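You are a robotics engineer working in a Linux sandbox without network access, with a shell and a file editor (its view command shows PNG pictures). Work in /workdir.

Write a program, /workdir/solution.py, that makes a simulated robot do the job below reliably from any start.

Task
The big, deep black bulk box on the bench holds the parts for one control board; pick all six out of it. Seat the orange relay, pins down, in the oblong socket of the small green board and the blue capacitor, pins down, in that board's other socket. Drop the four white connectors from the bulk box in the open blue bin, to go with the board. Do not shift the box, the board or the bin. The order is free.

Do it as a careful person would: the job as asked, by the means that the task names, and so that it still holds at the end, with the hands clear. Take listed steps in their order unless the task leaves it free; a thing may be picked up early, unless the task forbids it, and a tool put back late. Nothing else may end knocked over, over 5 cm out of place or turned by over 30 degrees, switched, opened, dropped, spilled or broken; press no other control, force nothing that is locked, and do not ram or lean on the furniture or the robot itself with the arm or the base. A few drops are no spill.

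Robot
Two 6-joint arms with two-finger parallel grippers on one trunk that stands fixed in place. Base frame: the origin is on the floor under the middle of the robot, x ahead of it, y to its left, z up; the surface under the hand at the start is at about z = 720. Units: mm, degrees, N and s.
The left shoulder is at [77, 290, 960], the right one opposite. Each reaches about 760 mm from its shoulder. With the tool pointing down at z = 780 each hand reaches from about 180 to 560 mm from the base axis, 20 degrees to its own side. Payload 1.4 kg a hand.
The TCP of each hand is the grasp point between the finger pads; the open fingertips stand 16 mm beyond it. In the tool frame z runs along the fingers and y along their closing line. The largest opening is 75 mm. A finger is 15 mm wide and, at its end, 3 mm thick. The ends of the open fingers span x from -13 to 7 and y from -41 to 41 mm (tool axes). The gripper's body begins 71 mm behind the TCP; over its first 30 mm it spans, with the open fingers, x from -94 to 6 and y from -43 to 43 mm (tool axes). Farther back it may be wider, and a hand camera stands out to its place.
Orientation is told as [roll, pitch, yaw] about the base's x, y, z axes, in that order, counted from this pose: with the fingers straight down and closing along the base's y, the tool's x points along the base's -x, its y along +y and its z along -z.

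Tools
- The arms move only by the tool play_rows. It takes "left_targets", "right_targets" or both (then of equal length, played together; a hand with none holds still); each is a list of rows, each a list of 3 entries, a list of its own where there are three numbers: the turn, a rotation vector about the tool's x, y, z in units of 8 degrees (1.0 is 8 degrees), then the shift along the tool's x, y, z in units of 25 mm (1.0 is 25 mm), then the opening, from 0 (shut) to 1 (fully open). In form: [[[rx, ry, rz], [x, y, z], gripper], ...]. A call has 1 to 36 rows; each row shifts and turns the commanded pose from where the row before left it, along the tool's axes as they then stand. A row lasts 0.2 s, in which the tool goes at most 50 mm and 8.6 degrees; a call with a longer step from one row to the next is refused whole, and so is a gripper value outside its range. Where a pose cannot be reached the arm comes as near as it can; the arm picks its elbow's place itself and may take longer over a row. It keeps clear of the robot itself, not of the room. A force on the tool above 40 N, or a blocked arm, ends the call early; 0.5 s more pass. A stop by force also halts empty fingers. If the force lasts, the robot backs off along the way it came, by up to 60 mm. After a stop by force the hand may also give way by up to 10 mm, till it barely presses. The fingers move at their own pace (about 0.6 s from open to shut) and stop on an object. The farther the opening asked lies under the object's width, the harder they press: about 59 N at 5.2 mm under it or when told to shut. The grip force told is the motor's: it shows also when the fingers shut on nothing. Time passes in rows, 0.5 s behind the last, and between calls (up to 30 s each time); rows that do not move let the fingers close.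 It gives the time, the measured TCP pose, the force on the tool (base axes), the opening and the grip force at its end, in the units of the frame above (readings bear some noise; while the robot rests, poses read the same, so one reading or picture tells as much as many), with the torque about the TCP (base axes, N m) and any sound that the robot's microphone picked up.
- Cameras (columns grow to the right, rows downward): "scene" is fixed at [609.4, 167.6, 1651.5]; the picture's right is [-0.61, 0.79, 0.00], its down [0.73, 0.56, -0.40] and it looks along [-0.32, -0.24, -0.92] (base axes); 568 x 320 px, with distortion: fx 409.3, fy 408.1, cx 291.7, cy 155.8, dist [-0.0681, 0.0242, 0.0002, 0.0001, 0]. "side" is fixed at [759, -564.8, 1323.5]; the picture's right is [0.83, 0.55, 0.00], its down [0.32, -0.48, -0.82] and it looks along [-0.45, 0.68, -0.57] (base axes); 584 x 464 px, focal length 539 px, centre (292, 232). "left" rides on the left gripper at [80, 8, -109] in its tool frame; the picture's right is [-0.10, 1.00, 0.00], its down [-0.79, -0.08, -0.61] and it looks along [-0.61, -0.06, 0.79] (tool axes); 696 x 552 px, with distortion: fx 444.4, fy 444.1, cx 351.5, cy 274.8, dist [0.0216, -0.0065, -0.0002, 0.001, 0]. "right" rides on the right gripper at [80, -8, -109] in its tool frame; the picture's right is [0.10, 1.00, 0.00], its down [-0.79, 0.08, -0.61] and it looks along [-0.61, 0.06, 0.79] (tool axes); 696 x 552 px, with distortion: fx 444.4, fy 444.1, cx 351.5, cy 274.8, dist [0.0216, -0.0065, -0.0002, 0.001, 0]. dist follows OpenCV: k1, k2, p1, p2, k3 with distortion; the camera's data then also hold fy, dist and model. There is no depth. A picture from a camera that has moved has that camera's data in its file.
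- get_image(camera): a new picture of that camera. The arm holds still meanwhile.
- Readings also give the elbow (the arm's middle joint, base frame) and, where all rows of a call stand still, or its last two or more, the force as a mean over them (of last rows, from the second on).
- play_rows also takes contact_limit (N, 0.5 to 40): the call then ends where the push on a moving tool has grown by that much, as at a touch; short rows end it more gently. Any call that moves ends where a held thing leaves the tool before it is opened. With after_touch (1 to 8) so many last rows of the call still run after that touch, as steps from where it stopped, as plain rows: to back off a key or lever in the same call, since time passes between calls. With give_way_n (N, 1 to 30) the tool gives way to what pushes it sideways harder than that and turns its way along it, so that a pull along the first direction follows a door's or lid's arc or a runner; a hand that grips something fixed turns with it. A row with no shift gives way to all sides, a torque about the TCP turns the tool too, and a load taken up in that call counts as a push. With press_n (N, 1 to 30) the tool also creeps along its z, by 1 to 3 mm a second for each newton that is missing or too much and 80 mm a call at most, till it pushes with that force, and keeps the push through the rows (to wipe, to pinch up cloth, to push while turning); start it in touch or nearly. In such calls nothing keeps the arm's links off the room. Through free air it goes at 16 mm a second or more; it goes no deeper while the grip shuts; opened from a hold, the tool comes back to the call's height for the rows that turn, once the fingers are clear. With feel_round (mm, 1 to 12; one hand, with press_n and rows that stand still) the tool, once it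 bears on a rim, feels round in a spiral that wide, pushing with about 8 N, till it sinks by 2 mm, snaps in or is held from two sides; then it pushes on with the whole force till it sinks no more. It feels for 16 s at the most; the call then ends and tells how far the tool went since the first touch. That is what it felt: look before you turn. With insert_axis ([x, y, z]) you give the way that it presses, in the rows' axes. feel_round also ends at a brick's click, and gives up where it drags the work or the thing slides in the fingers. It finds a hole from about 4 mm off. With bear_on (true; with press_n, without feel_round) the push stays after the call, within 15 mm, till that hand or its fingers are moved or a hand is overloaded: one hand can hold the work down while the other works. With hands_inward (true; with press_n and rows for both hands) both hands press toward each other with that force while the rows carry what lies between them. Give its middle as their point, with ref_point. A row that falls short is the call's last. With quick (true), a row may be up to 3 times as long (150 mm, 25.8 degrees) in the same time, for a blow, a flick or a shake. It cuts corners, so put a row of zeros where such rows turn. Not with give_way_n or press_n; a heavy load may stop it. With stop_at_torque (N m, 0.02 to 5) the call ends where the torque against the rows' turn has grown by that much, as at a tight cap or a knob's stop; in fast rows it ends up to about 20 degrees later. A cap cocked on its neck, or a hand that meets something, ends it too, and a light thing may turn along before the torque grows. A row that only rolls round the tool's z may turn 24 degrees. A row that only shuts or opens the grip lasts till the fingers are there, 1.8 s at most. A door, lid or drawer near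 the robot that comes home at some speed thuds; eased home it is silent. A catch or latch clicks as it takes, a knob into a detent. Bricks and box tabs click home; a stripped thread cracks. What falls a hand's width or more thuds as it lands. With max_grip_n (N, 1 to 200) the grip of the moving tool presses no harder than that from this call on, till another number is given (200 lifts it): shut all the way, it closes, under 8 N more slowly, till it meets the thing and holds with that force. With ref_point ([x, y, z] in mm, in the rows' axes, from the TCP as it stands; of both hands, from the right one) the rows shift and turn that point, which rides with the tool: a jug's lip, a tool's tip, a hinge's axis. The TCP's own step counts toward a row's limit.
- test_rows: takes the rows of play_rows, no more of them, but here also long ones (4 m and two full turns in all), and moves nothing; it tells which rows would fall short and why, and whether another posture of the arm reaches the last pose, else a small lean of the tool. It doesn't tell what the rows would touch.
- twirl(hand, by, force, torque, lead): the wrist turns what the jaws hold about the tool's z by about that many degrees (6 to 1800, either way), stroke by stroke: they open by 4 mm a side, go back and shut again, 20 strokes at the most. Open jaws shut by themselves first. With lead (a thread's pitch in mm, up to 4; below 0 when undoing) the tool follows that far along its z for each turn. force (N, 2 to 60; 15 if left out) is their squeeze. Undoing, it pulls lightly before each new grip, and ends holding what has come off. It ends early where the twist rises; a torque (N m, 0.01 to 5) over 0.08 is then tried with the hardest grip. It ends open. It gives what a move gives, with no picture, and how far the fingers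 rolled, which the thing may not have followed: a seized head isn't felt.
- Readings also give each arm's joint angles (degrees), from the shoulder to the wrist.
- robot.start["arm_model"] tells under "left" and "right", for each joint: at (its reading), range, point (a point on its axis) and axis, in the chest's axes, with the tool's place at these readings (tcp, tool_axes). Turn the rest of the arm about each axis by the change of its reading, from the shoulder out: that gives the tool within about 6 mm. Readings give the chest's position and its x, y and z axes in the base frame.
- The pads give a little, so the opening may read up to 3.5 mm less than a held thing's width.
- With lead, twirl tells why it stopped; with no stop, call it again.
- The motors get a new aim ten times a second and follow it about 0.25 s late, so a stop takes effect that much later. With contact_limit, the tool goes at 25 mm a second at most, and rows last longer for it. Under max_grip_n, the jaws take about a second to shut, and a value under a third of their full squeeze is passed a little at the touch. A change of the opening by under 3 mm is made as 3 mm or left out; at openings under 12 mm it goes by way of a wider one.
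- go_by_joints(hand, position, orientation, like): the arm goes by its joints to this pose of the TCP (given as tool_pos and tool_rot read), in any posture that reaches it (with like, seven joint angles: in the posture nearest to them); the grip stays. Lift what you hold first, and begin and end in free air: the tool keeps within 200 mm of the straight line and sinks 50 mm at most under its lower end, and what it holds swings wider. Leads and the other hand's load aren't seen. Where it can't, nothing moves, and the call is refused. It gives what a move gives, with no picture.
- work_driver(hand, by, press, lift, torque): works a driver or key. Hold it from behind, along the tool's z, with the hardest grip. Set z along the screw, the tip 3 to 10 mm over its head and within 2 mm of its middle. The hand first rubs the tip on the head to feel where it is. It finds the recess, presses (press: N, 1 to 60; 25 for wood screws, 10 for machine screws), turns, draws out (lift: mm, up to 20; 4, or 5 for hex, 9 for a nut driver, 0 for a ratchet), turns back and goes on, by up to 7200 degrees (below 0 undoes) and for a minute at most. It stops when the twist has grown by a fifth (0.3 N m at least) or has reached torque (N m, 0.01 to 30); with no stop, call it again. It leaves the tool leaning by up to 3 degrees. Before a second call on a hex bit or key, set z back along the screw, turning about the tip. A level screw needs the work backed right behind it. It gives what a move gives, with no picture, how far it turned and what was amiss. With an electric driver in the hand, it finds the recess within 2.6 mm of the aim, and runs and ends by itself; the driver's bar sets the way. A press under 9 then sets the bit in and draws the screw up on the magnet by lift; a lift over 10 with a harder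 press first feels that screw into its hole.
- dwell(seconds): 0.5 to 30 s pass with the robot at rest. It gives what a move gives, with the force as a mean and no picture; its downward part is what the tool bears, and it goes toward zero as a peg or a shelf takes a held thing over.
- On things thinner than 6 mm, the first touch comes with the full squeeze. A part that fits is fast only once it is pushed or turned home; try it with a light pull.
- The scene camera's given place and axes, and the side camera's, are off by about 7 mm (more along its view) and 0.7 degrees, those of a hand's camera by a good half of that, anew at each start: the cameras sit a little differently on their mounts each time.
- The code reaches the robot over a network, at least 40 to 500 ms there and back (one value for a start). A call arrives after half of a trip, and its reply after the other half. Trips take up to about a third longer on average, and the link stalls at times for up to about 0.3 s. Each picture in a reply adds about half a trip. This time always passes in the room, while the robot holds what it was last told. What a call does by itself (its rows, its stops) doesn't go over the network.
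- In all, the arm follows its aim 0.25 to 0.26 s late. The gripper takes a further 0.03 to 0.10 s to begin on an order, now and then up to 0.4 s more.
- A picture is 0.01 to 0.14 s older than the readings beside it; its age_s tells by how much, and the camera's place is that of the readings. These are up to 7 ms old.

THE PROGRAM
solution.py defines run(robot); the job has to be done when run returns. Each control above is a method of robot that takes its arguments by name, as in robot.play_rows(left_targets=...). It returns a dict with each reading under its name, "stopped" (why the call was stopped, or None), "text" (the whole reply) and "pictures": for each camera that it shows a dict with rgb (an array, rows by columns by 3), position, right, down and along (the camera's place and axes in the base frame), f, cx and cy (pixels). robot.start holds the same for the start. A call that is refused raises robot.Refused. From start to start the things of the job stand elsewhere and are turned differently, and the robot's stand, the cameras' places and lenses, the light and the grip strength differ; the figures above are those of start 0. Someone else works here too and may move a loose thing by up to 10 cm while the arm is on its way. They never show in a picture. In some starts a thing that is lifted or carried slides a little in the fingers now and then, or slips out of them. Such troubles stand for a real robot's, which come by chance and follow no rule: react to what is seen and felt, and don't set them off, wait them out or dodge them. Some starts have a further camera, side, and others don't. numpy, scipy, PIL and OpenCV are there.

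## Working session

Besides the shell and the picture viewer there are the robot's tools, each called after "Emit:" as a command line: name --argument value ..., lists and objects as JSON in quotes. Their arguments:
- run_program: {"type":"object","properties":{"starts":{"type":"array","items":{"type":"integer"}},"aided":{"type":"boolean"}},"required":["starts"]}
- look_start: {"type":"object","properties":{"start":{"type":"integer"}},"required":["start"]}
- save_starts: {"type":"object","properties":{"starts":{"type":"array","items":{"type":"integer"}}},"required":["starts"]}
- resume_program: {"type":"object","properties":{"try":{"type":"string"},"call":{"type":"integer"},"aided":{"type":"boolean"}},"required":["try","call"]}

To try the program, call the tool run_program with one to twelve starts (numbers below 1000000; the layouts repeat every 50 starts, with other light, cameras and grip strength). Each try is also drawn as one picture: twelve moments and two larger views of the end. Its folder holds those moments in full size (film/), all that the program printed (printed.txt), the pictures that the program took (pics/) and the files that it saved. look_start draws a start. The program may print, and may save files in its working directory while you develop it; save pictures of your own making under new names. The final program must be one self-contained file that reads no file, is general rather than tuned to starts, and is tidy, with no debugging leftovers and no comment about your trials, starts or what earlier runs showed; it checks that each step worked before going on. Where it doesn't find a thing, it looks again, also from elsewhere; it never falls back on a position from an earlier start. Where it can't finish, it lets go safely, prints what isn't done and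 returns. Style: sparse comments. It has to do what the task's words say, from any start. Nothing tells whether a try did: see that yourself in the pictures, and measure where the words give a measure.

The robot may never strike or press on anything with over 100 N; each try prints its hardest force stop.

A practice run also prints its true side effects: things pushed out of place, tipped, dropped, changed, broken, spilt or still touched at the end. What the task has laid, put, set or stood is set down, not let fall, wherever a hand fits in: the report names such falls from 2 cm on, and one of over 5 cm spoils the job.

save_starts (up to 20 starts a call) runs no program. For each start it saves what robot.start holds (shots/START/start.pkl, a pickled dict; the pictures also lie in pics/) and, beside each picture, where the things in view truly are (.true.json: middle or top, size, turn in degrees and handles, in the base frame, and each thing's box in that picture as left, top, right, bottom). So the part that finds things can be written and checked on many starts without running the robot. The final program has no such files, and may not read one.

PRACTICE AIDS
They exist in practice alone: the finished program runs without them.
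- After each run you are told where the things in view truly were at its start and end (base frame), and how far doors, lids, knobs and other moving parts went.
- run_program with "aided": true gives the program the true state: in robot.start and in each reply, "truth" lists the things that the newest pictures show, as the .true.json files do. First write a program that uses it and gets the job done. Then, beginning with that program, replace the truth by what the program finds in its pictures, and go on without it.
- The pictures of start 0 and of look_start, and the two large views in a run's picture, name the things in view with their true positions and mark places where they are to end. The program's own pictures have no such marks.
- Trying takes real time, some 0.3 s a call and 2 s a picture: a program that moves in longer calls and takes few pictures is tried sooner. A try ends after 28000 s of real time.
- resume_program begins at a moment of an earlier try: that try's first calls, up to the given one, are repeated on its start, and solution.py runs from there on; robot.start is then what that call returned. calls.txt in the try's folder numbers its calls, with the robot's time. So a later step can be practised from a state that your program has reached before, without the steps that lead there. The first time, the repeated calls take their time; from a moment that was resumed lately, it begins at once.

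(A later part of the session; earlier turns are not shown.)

```bash
cd /workdir/dev; cat src/4_* src/5_* src/6_* src/7_*
```

```text
class Chain:
    """Kinematics of one arm: a swivel, three parallel joints and a two-joint wrist."""

    def __init__(self, model, chest):
        live = [j for j, a in enumerate(model["axis"]) if norm(a) > 0.5]
        self.at, self.range, self.axis, self.point = (
            np.array(model[key], float)[live] for key in ("at", "range", "axis", "point"))
        self.axis /= norm(self.axis, axis=1, keepdims=True)
        self.point += chest
        self.tool = pose(model["tcp"] + chest, turn(turn_of(np.array(model["tool_axes"]).T)))
        along = np.linalg.lstsq(np.c_[self.axis[4], -self.axis[5]], self.point[5] - self.point[4], rcond=None)[0]
        self.wrist = self.point[4] + along[0] * self.axis[4]

    def links(self, q):
        T, out = np.eye(4), []
        for axis, point, angle in zip(self.axis, self.point, q - self.at):
            R = turn(axis * angle)
            T = T @ pose(point - R @ point, R)
            out.append(T)
        return out

    def forward(self, q):
        return self.links(q)[-1] @ self.tool

    def inverse(self, T, least_bend=0):
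        """Joint angles for a tool pose, or for the nearest one that leaves the elbow its least bend."""
        (a1, n, _, _, a5, a6), (p1, p2, p3, p4, _, _) = self.axis, self.point
        move = T @ inv(self.tool)
        wrist = apply(move, self.wrist)
        t1 = angle_about(a1, self.wrist - p1, wrist - p1)
        R, wrist = turn(-t1 * a1) @ move[:3, :3], p1 + turn(-t1 * a1) @ (wrist - p1)
        now = angle_about(a5, n, a6)
        t5 = np.sign(now) * np.degrees(np.arccos(np.clip(n @ R @ a6, -1, 1))) - now
        bend = angle_about(n, turn(t5 * a5) @ a6, R @ a6)
        t6 = angle_about(a6, a5, turn(-t5 * a5) @ turn(-bend * n) @ R @ a5)
        span = wrist - turn(bend * n) @ (self.wrist - p4) - p2
        upper, fore = p3 - p2, p4 - p3
        cos = (span @ span - upper @ upper - fore @ fore) / (2 * norm(upper) * norm(fore))
        now = angle_about(n, upper, fore)
        t3 = np.sign(now) * max(np.degrees(np.arccos(np.clip(cos, -1, 1))), least_bend) - now
        t2 = angle_about(n, upper + turn(t3 * n) @ fore, span)
        middle = self.range.mean(axis=1)
        return middle + wrap(self.at + [t1, t2, t3, bend - t2 - t3, t5, t6] - middle)


class Thing:
    """T is its pose while that is known; fresh tells that the newest picture showed it; misses are grasps that failed."""

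    def __init__(self, kind, slot):
        self.kind, self.slot = kind, slot
        self.T, self.hint, self.fresh, self.misses = None, None, False, []

    @property
    def middle(self):
        return apply(self.T, self.kind.middle)

    def covers(self, point, margin=0.0):
        return self.T is not None and (abs(apply(inv(self.T), point)[:2]) < self.kind.size[:2] / 2 + margin).all()

    def forget(self):
        if self.T is not None:
            self.T, self.hint, self.fresh = None, self.middle, False


def own_axes(T, sigmas):
    """Covariance of a nudge in T's own axes, from standard deviations along and about its parent's axes."""
    R = np.kron(np.eye(2), T[:3, :3])
    return R.T @ np.diag(np.square(sigmas)) @ R


class Scene:
    """What one arm knows: a Kalman filter over its reading errors, the bench's height and the things' poses."""

    PLAY, OFFSET, SAG, TWIST, BENCH = np.r_[0:6], np.r_[6:12], np.r_[12:16], np.r_[16:19], 19
    SIGMAS = np.r_[0.8, 0.8, 0.8, 0.2, 0.2, 0.2, 1, 2.5, 2.5, 2.5, 1.5, 1.5, 0.4, 0.4, 0.8, 0.8, 0.25, 0.25, 0.25, 3]
    KINDS = [BOARD, RELAY, CAPACITOR] + [CONNECTOR] * 5 + [BOX, BIN]  # a spare connector, lest a false find block a true one

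    def __init__(self, chain, mount):
        self.chain, self.mount = chain, mount
        self.things = [Thing(kind, np.r_[20:26] + 6 * i) for i, kind in enumerate(self.KINDS)]
        self.board, *self.parts, self.box, self.bin = self.things
        self.P = np.diag(np.pad(self.SIGMAS, (0, 6 * len(self.things))) ** 2)
        self.x = np.zeros(len(self.P))
        self.x[self.SAG], self.x[self.BENCH] = (0.5, 0, 0.6, 1.2), 720

    @property
    def bench(self):
        return self.x[self.BENCH]

    def known(self, but=None):
        return [t for t in self.things if t.T is not None and t is not but]

    def loose(self, kind):
        """The known parts of a kind, but for connectors in the bin."""
        return [t for t in self.known() if t.kind is kind and not (kind is CONNECTOR and self.bin.covers(t.middle))]

    def errors(self, q, x):
        """By how much the joints truly stand off their readings q."""
        chain, links = self.chain, self.chain.links(q)
        weight_at = apply(links[-1] @ chain.tool, (-44, 0, -110))
        levers = [np.linalg.det([links[j][:3, :3] @ chain.axis[j], weight_at - apply(links[j], chain.point[j]), -Z])
                  for j in range(1, 5)]
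        return x[self.OFFSET] + np.r_[0, x[self.SAG] * levers / 100, 0]

    def tool(self, q, change=0.0):
        x = self.x + change
        return self.chain.forward(q + self.errors(q, x)) @ nudge(x[self.PLAY]) @ turned(x[self.TWIST], Z * TIP)

    def joints(self, T, rounds=3):
        """The readings at which the tool truly has the pose T."""
        q = true = self.chain.inverse(T @ inv(nudge(self.x[self.PLAY]) @ turned(self.x[self.TWIST], Z * TIP)), 11)
        for _ in range(rounds):
            q = true - self.errors(q, self.x)
        return q

    def contained(self, point):
        return self.box.covers(point, -8) or self.bin.covers(point, -8)

    def ground(self, point):
        """Height of the surface under a point."""
        if self.contained(point):
            return self.bench + FLOOR
        return self.bench + (BOARD_TOP if self.board.covers(point) else 0)

    def loosen(self, slot, spread, keep=0.0):
        self.x[slot] *= keep
        self.P[slot] *= keep
        self.P[:, slot] *= keep
        self.P[np.ix_(slot, slot)] += (1 - keep ** 2) * spread

    def put(self, thing, T, shift, lift, tilt):
        """Start a thing's estimate anew at T, with these standard deviations."""
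        thing.T = T
        self.loosen(thing.slot, own_axes(T, [shift, shift, lift, tilt, tilt, 10]))

    def blocks(self, but=None, grown=0.0):
        """The solids of the known things, each as the transform into it and its half sizes."""
        return [(inv(t.T @ pose(middle)), half + grown) for t in self.known(but) for middle, half in t.kind.solids]


class Look:
    """One picture, which updates the scene: it follows the known things and finds the others on request."""

    GOOD = {BOARD: 0.6, BOX: 0.5, BIN: 0.5, RELAY: 0.7, CAPACITOR: 0.65, CONNECTOR: 0.45}
    CLEAR = {RELAY: 0.66, CAPACITOR: 0.66, CONNECTOR: 0.74}

    def __init__(self, scene, view, q, travel, shields=()):
        self.scene, self.view, self.q, self.shields = scene, view, q, list(shields)
        scene.loosen(scene.PLAY, np.diag(scene.SIGMAS[:6] ** 2), 0.85 * np.exp(-travel / 40))
        tool = scene.tool(q)
        self.sways = [tool @ inv(scene.tool(q, 0.01 * unit)) for unit in np.eye(len(scene.x))[:scene.BENCH]]
        for thing in scene.known():
            thing.fresh = False
            self.follow(thing)

    @property
    def camera(self):
        return self.scene.tool(self.q) @ self.scene.mount

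    def blocks(self, thing, near=None):
        """What may hide the thing, in camera axes; with near, only what lies close to the ray to that point."""
        camera = self.camera
        blocks = self.scene.blocks(thing, 0.7) + [(pose(-TRUNK[0]), TRUNK[1] + 10)]
        blocks = [(into @ camera, half) for into, half in blocks] + self.shields
        if near is None:
            return blocks
        ray = np.linspace(0 * X, apply(inv(camera), near), 30)
        return [(into, half) for into, half in blocks if (abs(apply(into, ray)) < half + 30).all(axis=1).any()]

    def sensitivity(self, thing):
        """How the thing's pose before the camera depends on the filter's state, and its covariance."""
        H = np.zeros((6, len(self.scene.x)))
        H[:, :Scene.BENCH] = np.array([nudge_of(inv(thing.T) @ sway @ thing.T) for sway in self.sways]).T / 0.01
        H[:, thing.slot], H[:3, Scene.BENCH] = np.eye(6), thing.T[2, :3]
        blur = [3, 3, 3, 1, 1, 1] if thing.kind in (BOX, BIN) else [0.1] * 6
        return H, H @ self.scene.P @ H.T + np.diag(np.square(blur))

    def fit(self, thing, reach=0):
        guess, spread = inv(self.camera) @ thing.T, self.sensitivity(thing)[1]
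        reach = reach or min(4 + 2 * np.sqrt(np.trace(spread[:3, :3])) * self.view.K[0, 0] / max(guess[2, 3], 100), 18)
        reaches = [r for r in (30, 24, 18, 12, 6, 4, 3, 2, 2) if r < 1.5 * reach]
        blocks = self.blocks(thing, thing.middle if thing.kind.small else None)
        return Fit(self.view, thing.kind, guess, spread, reaches, blocks)

    def accept(self, thing, fit):
        """Take a fit into the filter if it is good."""
        if fit.quality < self.GOOD[thing.kind] or fit.surprise > 30 or (fit.doubt > 0.4 and thing.T[2, 2] < 0.7):
            return False
        scene = self.scene
        H, spread = self.sensitivity(thing)
        PH = scene.P @ H.T
        change = PH @ np.linalg.solve(spread, fit.moved)
        scene.P -= PH @ fit.info @ inv(np.eye(6) + spread @ fit.info) @ PH.T
        scene.P = (scene.P + scene.P.T) / 2
        scene.x += change
        for other in scene.known():
            other.T = raised(other.T, change[scene.BENCH]) @ nudge(change[other.slot])
        thing.fresh = True
        return True

    def follow(self, thing):
        """Refine a known thing's pose, or forget it where it should show and does not."""
        container, camera = thing.kind in (BOX, BIN), self.camera
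        nearest = apply(inv(camera) @ thing.T, thing.kind.corners)[:, 2].min()
        if container and (nearest < 50 or camera[2, 3] < self.scene.bench + 170):
            return
        fit = self.fit(thing)
        if fit.seen < (0.55 if thing.kind.small else 0.25) or self.accept(thing, fit):
            return
        if container and (fit.seen < 0.45 or fit.quality > 0.3):
            return
        self.scene.put(thing, thing.T, 5, 0.3 if container else 0.8, ROCKING if thing.kind is BOARD else 0.5)
        if not self.accept(thing, self.fit(thing, 12)):
            thing.forget()

    def find_large(self, thing):
        """Find the board, box or bin; where too little of it shows, only note its likely place."""
        scene = self.scene

        def tried(guess, tilt):
            scene.put(thing, guess, 30, 0.1, tilt)
            return self.fit(thing, 6 + 2 * tilt if thing.kind is BOARD else 24)

        if thing.kind is BOARD:
            options = itertools.product([guess_board(self.view, self.camera, scene.bench)], (0.1, ROCKING))
        else:
            options = [(g, 0.1) for g in guess_container(self.view, self.camera, thing.kind, scene.bench, self.blocks(thing))]
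        guess, tilt = max(options, key=lambda o: tried(*o).support - 0.02 * o[1])
        fit = tried(guess, tilt)
        if fit.seen < 0.56 or fit.merit < 0.72 or not self.accept(thing, fit):
            thing.T = None
            if fit.quality > self.GOOD[thing.kind]:
                thing.hint = guess[:3, 3]

    def find_seated(self, thing):
        board = self.scene.board
        if board.fresh:
            self.scene.put(thing, board.T @ SOCKETS[thing.kind], 1.2, 0.3, 1)
            fit = self.fit(thing)
            colour = self.view.mean(likeness(self.view, thing.kind), apply(fit.T, thing.kind.shapes[0][0]))
            if fit.seen < 0.55 or fit.merit < 0.72 or colour < 0.2 or not self.accept(thing, fit):
                thing.T = None

    def guess_rest(self, thing, way):
        """Put a part in the resting pose that matches best, near the point that lies this way from the camera."""
        scene, kind, camera, fits = self.scene, thing.kind, self.camera, []
        eye = camera[:3, 3]
        ground, blocks = scene.ground(eye + way), self.blocks(thing, eye + way)
        slack = (3, 12) if scene.board.covers(eye + way, 10) else (0.3, 0.3)
        reaches = (12, 6, 3, 2) if norm(way) > 220 else (22, 12, 6, 3, 2)

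        def resting(R, sight, lift=0):
            height = ground + abs(R[2] @ kind.size) / 2
            return pose((*(eye + sight * (height + lift - eye[2]) / sight[2])[:2], height), R) @ pose(-kind.middle)

        scene.put(thing, resting(np.eye(3), way), 15, *slack)
        level = self.sensitivity(thing)[1]
        for R in resting_turns(kind):
            upright, both = R[2, 2] > 0.9, np.kron(np.eye(2), R)
            for lift in (1, -4, 6) if upright else (1,):
                fit = Fit(self.view, kind, inv(camera) @ resting(R, way, lift), both.T @ level @ both, reaches, blocks)
                fits.append((fit.merit - (0 if upright else 0.08 + 0.4 * fit.doubt), camera @ fit.T, R))
        _, T, R = max(fits, key=lambda f: f[0])
        R = turn(Z * turn_of(T[:3, :3] @ R.T)) @ R
        scene.put(thing, resting(R, apply(T, kind.middle) - eye), 30, *slack)

    def find_small(self, things, anywhere=False):
        """Find parts of one kind in the box and the bin, or anywhere else, where they have to match more clearly."""
        scene, kind, camera = self.scene, things[0].kind, self.camera
        places = guess_small(self.view, camera, kind, scene.bench + FLOOR + 0.55 * kind.size[2], self.blocks(None))
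        places = [p for p in places if scene.contained(p) != anywhere and norm(p - camera[:3, 3]) < (430 if anywhere else 600)]
        for ray in [apply(inv(camera), place) for place in places[:len(things) + 3]]:
            thing = next((t for t in things if t.T is None), None)
            if thing is None:
                return
            self.guess_rest(thing, self.camera[:3, :3] @ ray)
            fit = self.fit(thing, 6)
            crowded = any(t.kind.small and norm(t.middle - thing.middle) < 12 for t in scene.known(thing))
            clear = fit.seen > 0.6 and fit.quality * np.sqrt(fit.seen) > (self.CLEAR[kind] if anywhere else 0.57)
            if crowded or not clear or not self.accept(thing, fit):
                thing.T = None


class Setback(Exception):
    """A step did not work out."""


class Missing(Setback):
    """A search from all viewpoints was in vain."""


class Arm:
    """Moves one arm along paths of joint readings, making up for the joints' friction and droop."""

    FRICTION = np.array([0.25, 0.75, 0.65, 0.5, 0.35, 0.28])
    REST = np.array([-10.0, 13, 94, 73, 90, 0])

    def __init__(self, robot, side):
        self.robot, self.side, start = robot, side, robot.start
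        self.chain = Chain(start["arm_model"][side], np.array(start["chest position"], float))
        self.read(start)
        self.goal, self.aim, self.opening = self.q, self.chain.forward(self.q), OPEN
        self.lead, self.droop = np.zeros(6), np.zeros(6)

    def read(self, reply):
        position, angles, self.width = (reply[f"{self.side}_{key}"] for key in ("tool_pos", "tool_rot", "gripper_width"))
        self.q = self.chain.inverse(pose(position, Rotation.from_euler("xyz", angles, degrees=True).as_matrix() @ DOWN))

    def rows_through(self, aims):
        """The rows that take the commanded pose through these poses."""
        for aim in aims:
            parts = 2
            while parts > 1:
                step = nudge_of(inv(self.aim) @ aim)
                parts = np.ceil(max(norm(step[:3]) / 48, norm(step[3:]) / 8.2, 1))
                self.aim = self.aim @ nudge(step / parts)
                yield [(step[3:] / parts / 8).tolist(), (step[:3] / parts / 25).tolist(), self.opening / OPEN]

    def play(self, path, learn=0.7):
        """Follow the path; learn is the share of the last stop's error that is taken as droop on the way."""
        aims, correction = [], learn * (self.goal - self.q) / len(path)
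        for q in path:
            self.lead = np.clip(self.lead + 5 * (q - self.goal), -self.FRICTION, self.FRICTION)
            self.goal, self.droop = q, self.droop + correction
            aims.append(self.chain.forward(q + self.droop + self.lead))
        rows, before = self.rows_through(aims + aims[-1:]), self.aim
        while batch := list(itertools.islice(rows, 36)):
            try:
                reply = self.robot.play_rows(**{f"{self.side}_targets": batch})
            except self.robot.Refused as refusal:
                self.halt(before, refusal)
            self.read(reply)
            if reply["stopped"]:
                self.halt(self.chain.forward(self.q), reply["stopped"])
            before = self.aim

    def halt(self, aim, reason):
        self.goal, self.aim, self.lead, self.droop = self.q, aim, np.zeros(6), np.zeros(6)
        raise Setback(reason)

    def grip(self, opening):
        self.opening = float(min(opening, OPEN))
        self.play([self.goal] * 3, learn=0)


def eased(count):
    return (1 - np.cos(np.linspace(0, np.pi, int(count) + 1)[1:, None])) / 2


@functools.lru_cache
def gripper_points(opening):
    """Points along the gripper's edges, and the room to keep around each."""
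    finger = [[(x, y + opening / 2, z) for x, y in ((a, 0), (a, thick), (b, thick), (b, 0))]
              for z, a, b, thick in [*FINGER_SECTIONS[:3], (-27, -87, 6, 14), (-55, -87, 6, 25)]]
    body = [[(-94, -y, z), (-94, y, z), (6, y, z), (6, -y, z)] for z, y in ((-71, 45), (-100, 60), (-190, 45))]
    camera = [[(x, -y, -122 - z), (x, y, -122 - z), (x, y, z - 122), (x, -y, z - 122)]
              for x, y, z in ((6, 15, 8), (76, 15, 8), (76, 28, 20), (116, 28, 20))]
    lines = []
    for rings in (np.array(finger), np.array(finger) * [1, -1, 1], np.array(body), np.array(camera)):
        pairs = np.concatenate([np.stack([rings, np.roll(rings, 1, axis=1)], 2), np.stack([rings[1:], rings[:-1]], 2)])
        lines += [np.linspace(a, b, int(norm(a - b) / (6 + norm(a + b) / 20)) + 2) for a, b in pairs.reshape(-1, 2, 3)]
    points = np.unique(np.concatenate(lines).round(1), axis=0)
    return points, np.minimum(1 + 0.08 * norm(points - PINCH, axis=1), 8)


def tip_height(tool):
    return apply(tool, block((12, 20), TIP, TIP))[:, 2].min()


def grasps(kind, T):
    """The ways to pinch a resting part: a cost, the tool's pose, and the part's width between the pads."""
    if kind is not CAPACITOR:
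        sides = [(T[:3, i], kind.size[i]) for i in (0, 1) if abs(T[2, i]) < 0.7]
    elif abs(T[2, 2]) < 0.7:
        sides = [(np.cross(Z, T[:3, 2]), kind.size[0])]
    else:
        sides = [(turn(Z * yaw) @ X, kind.size[0]) for yaw in range(0, 180, 15)]
    skews = (0, -18, 18, -36, 36) if kind is CONNECTOR else (0,)
    corners = apply(T, kind.corners)
    depth = max(corners[:, 2].max() - 12.5, corners[:, 2].min() + 4)
    for (across, size), flip, skew in itertools.product(sides, (0, 180), skews):
        heading = turn(Z * (angle_about(Z, Y, across) + flip + skew))
        width = round(np.ptp(corners @ heading @ Y)) if skew else size
        cocking = 1 / 3 if kind is CONNECTOR else width / 18  # a rolled hand may hold a part askew
        for lean, roll in itertools.product((0, 8, 16, 24, 34, 42, -10, -22), (0, -12, 12, -24, 24)):
            tool = pose(apply(T, kind.middle), heading @ turn(X * roll) @ turn(-Y * lean) @ DOWN) @ pose(-PINCH)
            yield abs(roll) * cocking + abs(skew) / 2, raised(tool, depth - tip_height(tool)), width


def squared(kind, hold):
    """A part's pose in tool axes once the fingers have drawn it to their middle and square to their pads."""
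    across = hold[1, :3] * (1, 1, 0) if kind is CAPACITOR else hold[1, :3].round()
    hold = turned(np.degrees(np.cross(hold[:3, :3] @ across / norm(across), Y)), PINCH) @ hold
    return pose(-Y * apply(hold, kind.middle)) @ hold


class Planner:
    """Weighs tool poses by reach, room and sight. The tool goes to and from each straight from above."""

    def __init__(self, scene, but=None, care=1.0):
        self.scene, self.care = scene, care
        solids = [solid((2000, 2000), 0, scene.bench), TRUNK]
        if scene.board.T is not None:  # furniture may stand beyond the board's end of the bench
            edge = apply(scene.board.T, BOARD.corners)[:, 1].min() - 30
            solids.append(solid((2000, 400), 0, scene.bench + 85, (0, min(edge, -280) - 200)))
        if scene.bin.T is not None:  # tall things may stand at the back of the bench
            solids.append(solid((400, 2000), 0, scene.bench + 160, (scene.bin.middle[0] + 240, 0)))
        self.into, self.half = map(np.array, zip(*[(pose(-middle), half) for middle, half in solids], *scene.blocks(but)))

    def room(self, points):
        local = points @ self.into[:, :3, :3].transpose(0, 2, 1) + self.into[:, None, :3, 3]
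        return norm((abs(local) - self.half[:, None]).clip(0), axis=2).min(axis=0)

    def strain(self, tool, bend=37):
        """A cost that grows towards the joints' limits and a stretched elbow."""
        q = self.scene.joints(tool, 1)
        spare = np.r_[q - self.scene.chain.range[:, 0] - 4, self.scene.chain.range[:, 1] - q - 4, q[2] - bend]
        return np.exp(-spare / 5).sum() if spare.min() > 0 else np.inf

    def above(self, tool):
        return raised(tool, max(self.scene.bench + CARRY - tool[2, 3], 0))

    def spare_room(self, tool, opening):
        points, margins = gripper_points(opening)
        return (self.room(apply(tool, points)) - self.care * margins).min()

    def cost(self, tool, opening):
        cost = self.strain(tool) + 10 * (1 + tool[2, 2])
        if cost == np.inf:
            return cost
        room = self.spare_room(tool, opening)
        if room < 0:
            return np.inf
        return cost + np.exp(-room / 3) + self.strain(self.above(tool), 27)

    def hidden(self, tool, point):
        """Whether something stands between the camera and a point, given in tool axes."""
        ray = np.linspace(self.scene.mount[:3, 3], point, 60)
        return self.room(apply(tool, ray[norm(ray - point, axis=1) > 35])).min() < 5

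    def cheapest(self, options, opening, limit=np.inf):
        """The best of the tool poses, each given with a cost of its own, and its whole cost."""
        best = None
        for extra, tool in sorted(options, key=lambda o: o[0] + 10 * o[1][2, 2]):
            if extra + 10 * (1 + tool[2, 2]) >= limit - 0.2:
                break
            cost = extra + self.cost(tool, opening)
            if cost < limit:
                best, limit = tool, cost
        return best, np.inf if best is None else limit

    def transfer(self, part, releases, limit=np.inf):
        """The best grasp of a part, in its own axes, for one of the releases that suit that hold."""
        best, T, costs = None, part.T, []
        for cost, tool, width in grasps(part.kind, T):
            cost += 2 * sum(norm(nudge_of(inv(tool) @ miss)) < 20 for miss in part.misses)
            cost += self.cost(tool, width + GAP) if cost < limit else 0
            if cost < limit:
                costs.append((cost + 3 * self.hidden(tool, PINCH), tool, width))
        for cost, tool, width in sorted(costs, key=lambda c: c[0]):
            if cost < limit:
                cost += self.cheapest(releases(squared(part.kind, inv(tool) @ T)), width + GAP, limit - cost)[1]
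                if cost < limit:
                    best, limit = (inv(T) @ tool, width), cost
        return best, np.inf if best is None else limit
```

```bash
cd /workdir/dev; cat src/8_* src/9_*
```

```text
class Hand(Arm):
    """An arm with its camera: finds, picks and places parts. hold is the held part's pose in tool axes."""

    def __init__(self, robot, side):
        super().__init__(robot, side)
        self.held = self.hold = self.gripped = self.picked_at = self.last_place = None
        self.looked_from, self.swing = self.q, 0
        first = robot.start["pictures"][side]
        self.told_mount, self.cast = inv(self.aim) @ told_pose(first), colour_cast(first)
        with contextlib.suppress(Setback):
            self.play(self.q + eased(10) * (self.REST - self.q))
        self.scene = Scene(self.chain, find_mount([View(p, self.cast) for p in (first, self.picture())], self.told_mount))
        look = self.take_in(first)
        for thing in (self.scene.board, self.scene.box, self.scene.bin):
            look.find_large(thing)
        self.scene.bin.forget()

    @property
    def tool(self):
        return self.scene.tool(self.q)

    def picture(self):
        return self.robot.get_image(camera=self.side)["pictures"][self.side]

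    def look(self):
        look = self.take_in(self.picture())
        self.q = look.q
        return look

    def take_in(self, picture):
        view, q = View(picture, self.cast), self.chain.inverse(told_pose(picture) @ inv(self.told_mount))
        view.mask_gripper(self.scene.mount, self.width)
        travel, self.looked_from, shields = norm(q - self.looked_from), q, []
        if self.held:
            self.check_hold(view, self.scene.tool(q) @ self.scene.mount)
            shields = [(inv(self.hold @ pose(self.held.kind.middle)) @ self.scene.mount, self.held.kind.size / 2 + 0.7)]
        return Look(self.scene, view, q, travel, shields)

    def check_hold(self, view, camera):
        """Notice a part that has left the fingers, and follow one that has slid in them."""
        kind, mount = self.held.kind, self.scene.mount
        if self.width < EMPTY:
            raise Setback(f"the {kind.name} slipped out")
        if kind is CONNECTOR:
            return
        level = turn(Y * angle_about(Y, self.gripped[:3, 2], Z)) @ self.gripped[:3, :3]
        blocks = [(into @ camera, half) for into, half in self.scene.blocks(grown=3)]
        kept, slid = (Fit(view, kind, inv(mount) @ self.gripped, own_axes(level, sigmas), (reach, 12, 6, 4, 3, 2, 2), blocks)
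                      for sigmas, reach in (((1, 0.2, 0.3, 0.3, 0.05, 0.3), 12), ((3, 0.3, 2, 1, 6, 1), 24)))
        if slid.quality > max(kept.quality + 0.2, 0.75):
            self.gripped = self.hold = mount @ slid.T
        elif kept.quality > 0.7:
            self.hold = mount @ kept.T

    def line(self, tool, pace=15, learn=0.7):
        start = self.scene.tool(self.goal)
        step = nudge_of(inv(start) @ tool)
        count = 4 + max(norm(step[:3]) / pace, norm(step[3:]) / 3)
        self.play([self.scene.joints(start @ nudge(s)) for s in step * eased(count)], learn)

    def rise(self):
        tool = self.scene.tool(self.goal)
        if tool[2, 3] < self.scene.bench + CARRY - 8:
            self.line(Planner(self.scene).above(tool))

    def travel(self, q):
        """Go to these joint angles by a way that stays over all things."""
        self.rise()
        planner = Planner(self.scene)
        path = self.goal + eased(4 + (abs(q - self.goal) / (4, 4, 5, 6, 6, 7)).max()) * (q - self.goal)
        self.play([self.scene.joints(planner.above(self.scene.tool(p))) for p in path])

    def run_up(self, tool, learn=0.5):
        """Come to a pose with each joint's friction taken up the way that it turns in a descent."""
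        q, high = self.scene.joints(tool), self.scene.joints(raised(tool, 8))
        back = high - 1.5 * self.FRICTION * np.sign(q - high + 0.1)
        self.play([*(self.goal + eased(2) * (back - self.goal)), back, *np.linspace(back, q, 5)[1:]], learn)

    def survey(self, point, swing=0, farthest=360):
        """Look at a point from high up, turned by swing about the upright through it."""
        planner, options = Planner(self.scene), []
        heading = turn(Z * (angle_about(Z, X, point - self.chain.point[0]) + swing))
        for lean, distance in itertools.product(range(-20, 50, 5), range(farthest, 270, -40)):
            sight = self.scene.mount[:3, 3] + distance * turn(-24 * Y) @ Z
            tool = planner.above(pose(point, heading @ turn(-Y * lean) @ DOWN) @ pose(-sight))
            over_trunk = max(TRUNK[:, 0].sum() + 20 - (tool @ self.scene.mount)[0, 3], 0)
            options.append(((farthest - distance + over_trunk) / 35 + 5 * planner.hidden(tool, sight), tool))
        tool = planner.cheapest(options, OPEN)[0]
        if tool is not None:
            self.rise()
            self.opening = self.opening if self.held else OPEN
            self.travel(self.scene.joints(tool))
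        return self.look()

    def viewpoints(self, thing):
        """Where to look for a thing: at any hint of it, into the box, and all over the bench."""
        scene, base = self.scene, np.append(self.chain.point[0, :2], self.scene.bench)
        inside = [(0, 0, FLOOR), *block((130, 130), BOX.middle[2], BOX.middle[2])] if thing.kind.small and scene.box.T is not None else []
        places = [apply(scene.box.T, point) for point in inside]
        places += [base + turn(-Z * np.sign(base[1]) * angle) @ X * reach
                   for reach, angle in ((470, 25), (330, 45), (330, 10), (580, 40), (580, 10))]
        for place in places:
            for swing in (0, 40, -40):
                hint, thing.hint = thing.hint, None
                if hint is not None:
                    yield hint, swing
            yield place, self.swing
        self.swing = wrap(self.swing + 40, 120)

    def find(self, *things):
        """Make sure that these large things are all known."""
        viewpoints = {thing: self.viewpoints(thing) for thing in things}
        while thing := next((t for t in things if t.T is None), None):
            viewpoint = next(viewpoints[thing], None)
            if viewpoint is None:
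                raise Missing(f"the {thing.kind.name} is not to be found")
            self.survey(*viewpoint, 440 if thing.kind is BOX else 360).find_large(thing)

    def spot_parts(self, look, wanted=None):
        """Find missing parts in their sockets, the box and the bin; failing that, one of the wanted kind anywhere."""
        def missing():
            return [t for t in self.scene.parts if t.kind is kind and t.T is None and t is not self.held]

        for kind in (RELAY, CAPACITOR, CONNECTOR):
            if kind in SOCKETS and missing():
                look.find_seated(*missing())
            if missing():
                look.find_small(missing())
            if kind is wanted and missing() and not self.scene.loose(kind):
                look.find_small(missing()[:1], anywhere=True)

    def find_part(self, kind):
        """Make sure that a part of this kind is known, not counting connectors in the bin."""
        viewpoints = self.viewpoints(max(self.scene.parts, key=lambda t: (t.kind is kind, t.hint is not None)))
        while not self.scene.loose(kind):
            viewpoint = next(viewpoints, None)
            if viewpoint is None:
                raise Missing(f"no {kind.name} is to be found")
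            self.spot_parts(self.survey(*viewpoint), kind)
        self.last_place = self.scene.loose(kind)[0].middle

    def pick(self, part, grasp, width):
        planned = part.T
        part.misses.append(planned @ grasp)

        def target(height):
            self.spot_parts(self.look())
            if part.T is None or norm(nudge_of(inv(planned) @ part.T)) > 25:
                raise Setback(f"the {part.kind.name} is not where it was")
            if Planner(self.scene, part, 0.3).spare_room(part.T @ grasp, width + GAP) < 0:
                raise Setback(f"there is no room by the {part.kind.name}")
            return raised(part.T @ grasp, height)

        self.travel(self.scene.joints(Planner(self.scene).above(planned @ grasp)))
        self.opening = 50
        self.line(target(55))
        self.opening = width + GAP
        self.line(target(22))
        for attempt in range(4):
            hover = target(22)
            if attempt or norm((hover - self.tool)[:2, 3]) > 1.5:
                self.run_up(hover)
            self.line(part.T @ grasp, 6)
            miss = apply(self.tool, PINCH) - apply(target(0), PINCH)
            if norm(miss[:2]) < 3 and abs(miss[2]) < 3:
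                return self.close_on(part, width)
            self.line(raised(part.T @ grasp, 22))
        raise Setback(f"the fingers miss the {part.kind.name}")

    def close_on(self, part, width):
        self.grip(0)
        least = CONNECTOR.size.min() if part.kind is CONNECTOR else width
        if not least - 5 < self.width < width + 2:
            part.forget()
            raise Setback(f"the fingers do not hold the {part.kind.name}")
        self.held, self.picked_at = part, self.tool
        self.gripped = self.hold = squared(part.kind, inv(self.tool) @ part.T)
        part.T, part.hint, part.misses = None, None, []
        self.line(raised(self.scene.tool(self.goal), 15), 6)
        self.look()

    def lose_hold(self):
        self.last_place = self.held.hint = np.append(apply(self.tool, PINCH)[:2], self.scene.bench)
        self.held = None

    def let_go(self):
        self.lose_hold()
        self.grip(self.width + GAP + 2)
        self.line(raised(self.scene.tool(self.goal), 30), 8, 0)
        self.spot_parts(self.look())

    def seats(self, kind, hold):
        socket = self.scene.board.T @ SOCKETS[kind]
        return [(0, socket @ pose(R=turn(Z * yaw)) @ inv(hold)) for yaw in range(0, 360, 180 if kind is RELAY else 20)]

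    def seated(self, kind):
        """Whether the part is seen to stand upright in its socket."""
        self.find(self.scene.board)
        self.find_part(kind)
        if self.scene.board.T is None:
            raise Setback("the board is not where it was")
        T = inv(self.scene.board.T @ SOCKETS[kind]) @ self.scene.loose(kind)[0].T
        aligned = kind is CAPACITOR or abs(T[1, 0]) < 0.15
        return aligned and T[2, 2] > 0.99 and norm(apply(T, kind.middle) - kind.middle) < 2.8

    def carry_over(self, thing, releases):
        """Bring the held part over its best release at a thing; gives its pose there in the thing's axes."""
        for care in (1, 1, 0.7, 0.4):
            self.find(self.scene.box, thing)
            planner, planned = Planner(self.scene, care=care), thing.T
            tool = planner.cheapest(releases(self.hold), round(self.width) + GAP)[0]
            if tool is not None:
                place = inv(planned) @ tool @ self.hold
                self.travel(self.scene.joints(planner.above(tool)))
                self.look()
                if thing.T is not None and norm(nudge_of(inv(planned) @ thing.T)) < 10:
                    return place
        raise Setback(f"there is no way to the {thing.kind.name}")

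    def insert(self):
        part, board = self.held, self.scene.board
        seat = self.carry_over(board, functools.partial(self.seats, part.kind))

        def target(height):
            return raised(board.T @ aim @ inv(self.hold), height)

        def misfit():
            self.look()
            if not board.fresh:
                raise Setback("the board is not where it was")
            error = nudge_of(inv(board.T @ aim) @ self.tool @ self.hold)
            return error

        # The camera is least sure of distances, so later tries vary along its line of sight.
        for offset in (0, -0.6, 0.8, -1.5, 1.8, -2.4):
            aim = seat @ pose(offset * np.cross(self.hold[1, :3], Z))
            self.line(target(35), 10, 0.7 * (self.tool[2, 3] > target(35)[2, 3]))
            misfit()
            self.line(target(RIM + 12))
            misfit()
            for attempt in range(14):
                self.run_up(target(RIM + 2), 0.7 if attempt == 1 else 0.35)
                allowed = (0.75 if part.kind is RELAY else 0.45) + 0.05 * attempt
                if norm((self.tool - target(0))[:2, 3]) < allowed + 0.3 and norm(misfit()[:2]) < allowed:
                    break
            for height in (1, -2):
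                self.line(target(height), 3, 0)
                error = misfit()
                if norm(error[:2]) > (2 if error[2] > RIM / 2 else 4):
                    break
                if error[2] < RIM / 2:
                    return self.let_go()
        raise Setback(f"the {part.kind.name} does not enter its socket")

    def drops(self, taken, hold):
        """Tool poses that hold a connector just over the bin's floor, away from the spots that are taken."""
        scene, base = self.scene, self.chain.point[0]
        spots = apply(scene.bin.T, [(x, y, FLOOR) for x in range(-68, 69, 17) for y in range(-38, 39, 19)])
        spots = [p for p in spots if all(norm((spot - p)[:2]) > 28 for spot in taken)]
        for spot in sorted(spots, key=lambda p: norm(p - base))[:20:2]:
            heading = turn(Z * angle_about(Z, X, spot - base))
            for lean, spin in itertools.product((0, 12, 24, 36, 48), (0, -45, 45, -90, 90)):
                tool = pose(spot, heading @ turn(-Y * lean) @ turn(Z * spin) @ DOWN) @ pose(-apply(hold, CONNECTOR.middle))
                lowest = min(tip_height(tool), apply(tool @ hold, CONNECTOR.corners)[:, 2].min())
                for fall in (4, 14, 30):
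                    release = raised(tool, spot[2] + fall - lowest)
                    camera = (release @ scene.mount)[:3, 3]
                    if camera[2] > scene.bench + BOX.size[2] + 30 or not scene.box.covers(camera, 30):
                        yield fall / 6, release

    def stands(self, kind, near, slants, hold):
        """Tool poses that set a part on a free spot of the box's floor, the nearer to a point the better.

        From a small slant the part rocks upright; from a large one it lies down, with room beyond its top end.
        """
        scene = self.scene
        spots = apply(scene.box.T, [(x, y, FLOOR) for x in range(-50, 51, 25) for y in range(-69, 70, 23)])
        spots = [p for p in spots if all(norm((t.middle - p)[:2]) > 36 for t in scene.known() if t.kind.small)]
        gripper, margins = gripper_points(OPEN / 2)
        for slant in slants:
            rest = pose(R=turn(slant * hold[1, :3])) @ pose(-kind.middle)
            rest = raised(rest, -apply(rest, kind.corners)[:, 2].min())
            if (apply(rest @ inv(hold), gripper)[:, 2] < margins / 2).any():
                continue
            for R, spot in itertools.product([turn(Z * yaw) for yaw in range(0, 360, 20)], spots):
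                if abs(slant) < 45 or R @ rest[:3, 2] * (1, 1, 0) @ (scene.box.middle - spot) > 45:
                    cost = abs(slant) / 6 + max(norm((spot - near)[:2]) - 430, 0) / 20
                    yield cost, pose(spot, R) @ rest @ inv(hold)

    def put_into(self, container, releases):
        """Lower the held part into the box or the bin and let it go; gives the spot."""
        place = self.carry_over(container, releases)
        place = container.T @ place
        for height in (25, 0):
            self.line(raised(place @ inv(self.hold), height), 8)
            self.look()
        if norm((self.tool @ self.hold - place)[:3, 3]) > 15:
            raise Setback(f"the hand does not get down into the {container.kind.name}")
        self.let_go()
        return place[:3, 3]

    def undo_pick(self):
        self.travel(self.scene.joints(Planner(self.scene).above(self.picked_at)))
        self.line(raised(self.picked_at, 2), 8)
        self.let_go()

    def withdraw(self):
        """After a setback: open the fingers unless they hold a part, and rise."""
        for _ in range(3):
            if self.held and self.width < EMPTY:
                self.lose_hold()
            with contextlib.suppress(Setback):
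                if not self.held and self.opening < 25:
                    self.grip(max(self.width + 10, 25))
                self.rise()
                return self.look()


class Job:
    """The right hand places the parts; either hand first moves those that it cannot take as they rest."""

    UPRIGHT, LYING = (0, -12, 12, -23, 23), (-90, 90, -112, 112, -132, 132)

    def __init__(self, robot):
        self.right, self.left = Hand(robot, "right"), Hand(robot, "left")
        self.active, self.seated, self.binned, self.reasons = self.right, set(), [], {}

    def use(self, hand, kind=None):
        """Give the bench over to this hand, which is to look for a kind of part where the other one last had it."""
        if hand is not self.active:
            self.active.travel(Arm.REST)
            for part in hand.scene.parts:
                if part.kind is kind:
                    part.hint = self.active.last_place
            self.active = hand
        hand.find(hand.scene.box)

    def fetch(self, kind, destination, releases, care, limit=np.inf):
        """Pick the part of this kind that is easiest to bring to one of the releases, if any is easy enough."""
        hand, best = self.active, None
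        hand.find(destination)
        hand.find_part(kind)
        if not all(hand.scene.box.covers(part.middle) for part in hand.scene.loose(kind)):
            hand.find(hand.scene.box, hand.scene.bin)
        hand.find(hand.scene.box, destination)
        for part in hand.scene.loose(kind):
            plan, cost = Planner(hand.scene, part, care).transfer(part, releases, limit)
            if plan:
                best, limit = (part, *plan), cost
        if best:
            for part in (self.left if hand is self.right else self.right).scene.loose(kind):
                part.forget()
            hand.pick(*best)
        return bool(best)

    def stands(self, kind, slants):
        return functools.partial(self.active.stands, kind, self.right.chain.point[0], slants)

    def restage(self, kind, care):
        """Stand a part where the right hand gets at it better, or else lay it where it can be stood up."""
        for hand, slants in ((self.left, self.UPRIGHT), (self.right, self.UPRIGHT),
                             (self.right, self.LYING), (self.left, self.LYING)):
            self.use(hand, kind)
            if self.fetch(kind, hand.scene.box, self.stands(kind, slants), care):
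                return hand.put_into(hand.scene.box, self.stands(kind, self.UPRIGHT + self.LYING))
        raise Setback(f"no hand gets at the {kind.name}")

    def seat(self, kind, care):
        hand = self.right
        if hand.seated(kind):
            self.seated.add(kind)
        elif self.fetch(kind, hand.scene.board, functools.partial(hand.seats, kind), care, 7 / care ** 2):
            hand.insert()
        else:
            self.restage(kind, care)

    def drop(self, care):
        hand = self.right
        drops = functools.partial(hand.drops, self.binned)
        if self.fetch(CONNECTOR, hand.scene.bin, drops, care, 11 / care ** 2):
            self.binned.append(hand.put_into(hand.scene.bin, drops))
        else:
            self.restage(CONNECTOR, care)

    def recover(self):
        """After a setback: get clear, and put back a part that is still held."""
        hand = self.active
        ways = (lambda: hand.put_into(hand.scene.box, self.stands(hand.held.kind, self.UPRIGHT + self.LYING)),
                hand.undo_pick, hand.let_go)
        hand.withdraw()
        for put_back in ways:
            if hand.held:
                with contextlib.suppress(Setback):
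                    put_back()
                hand.withdraw()

    def to_do(self, kind):
        return 4 - len(self.binned) if kind is CONNECTOR else int(kind not in self.seated)

    def work_on(self, kind):
        attempts = 0
        while self.to_do(kind) and attempts < 9:
            before, care = self.to_do(kind), 0.89 ** attempts
            try:
                self.use(self.right, kind)
                self.drop(care) if kind is CONNECTOR else self.seat(kind, care)
            except Setback as setback:
                self.reasons[kind] = str(setback)
                self.recover()
                if isinstance(setback, Missing) and self.active is self.right:
                    return
            attempts = attempts + 1 if self.to_do(kind) == before else 0

    def order(self):
        """The socket nearer to the box comes first, for a load near the bench's edge may rock the board."""
        scene = self.right.scene
        self.right.find(scene.board)
        return sorted(SOCKETS, key=lambda kind: -(scene.board.T @ SOCKETS[kind])[1, 3])

    def review(self):
        """Look over the work again, and take back what is seen not to hold."""
        hand, scene = self.right, self.right.scene
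        self.use(hand)
        for thing in (scene.box, scene.bin):
            hand.find(thing)
            hand.spot_parts(hand.survey(thing.middle, hand.swing))
        hand.find(scene.bin)
        inside = [t.middle for t in scene.known() if t.kind is CONNECTOR and scene.bin.covers(t.middle)]
        self.binned = max(self.binned, inside, key=len)[:max(4 - len(scene.loose(CONNECTOR)), 0)]
        hand.find(scene.board)
        hand.spot_parts(hand.survey(scene.board.middle))
        for kind in list(self.seated):
            self.seated.remove(kind)
            if hand.seated(kind):
                self.seated.add(kind)

    def work(self):
        kinds = RELAY, CAPACITOR, CONNECTOR
        for _ in range(3):
            with contextlib.suppress(Setback):
                self.use(self.right)
                for kind in self.order():
                    self.work_on(kind)
            self.work_on(CONNECTOR)
            with contextlib.suppress(Setback):
                self.review()
            if not any(map(self.to_do, kinds)):
                break
        with contextlib.suppress(Setback):
            self.active.travel(Arm.REST)
        for kind in filter(self.to_do, kinds):
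            reason = self.reasons.get(kind, "it could not be confirmed")
            print(f"Not done: {self.to_do(kind)} x {kind.name} not in place ({reason}).")


def run(robot):
    Job(robot).work()
```

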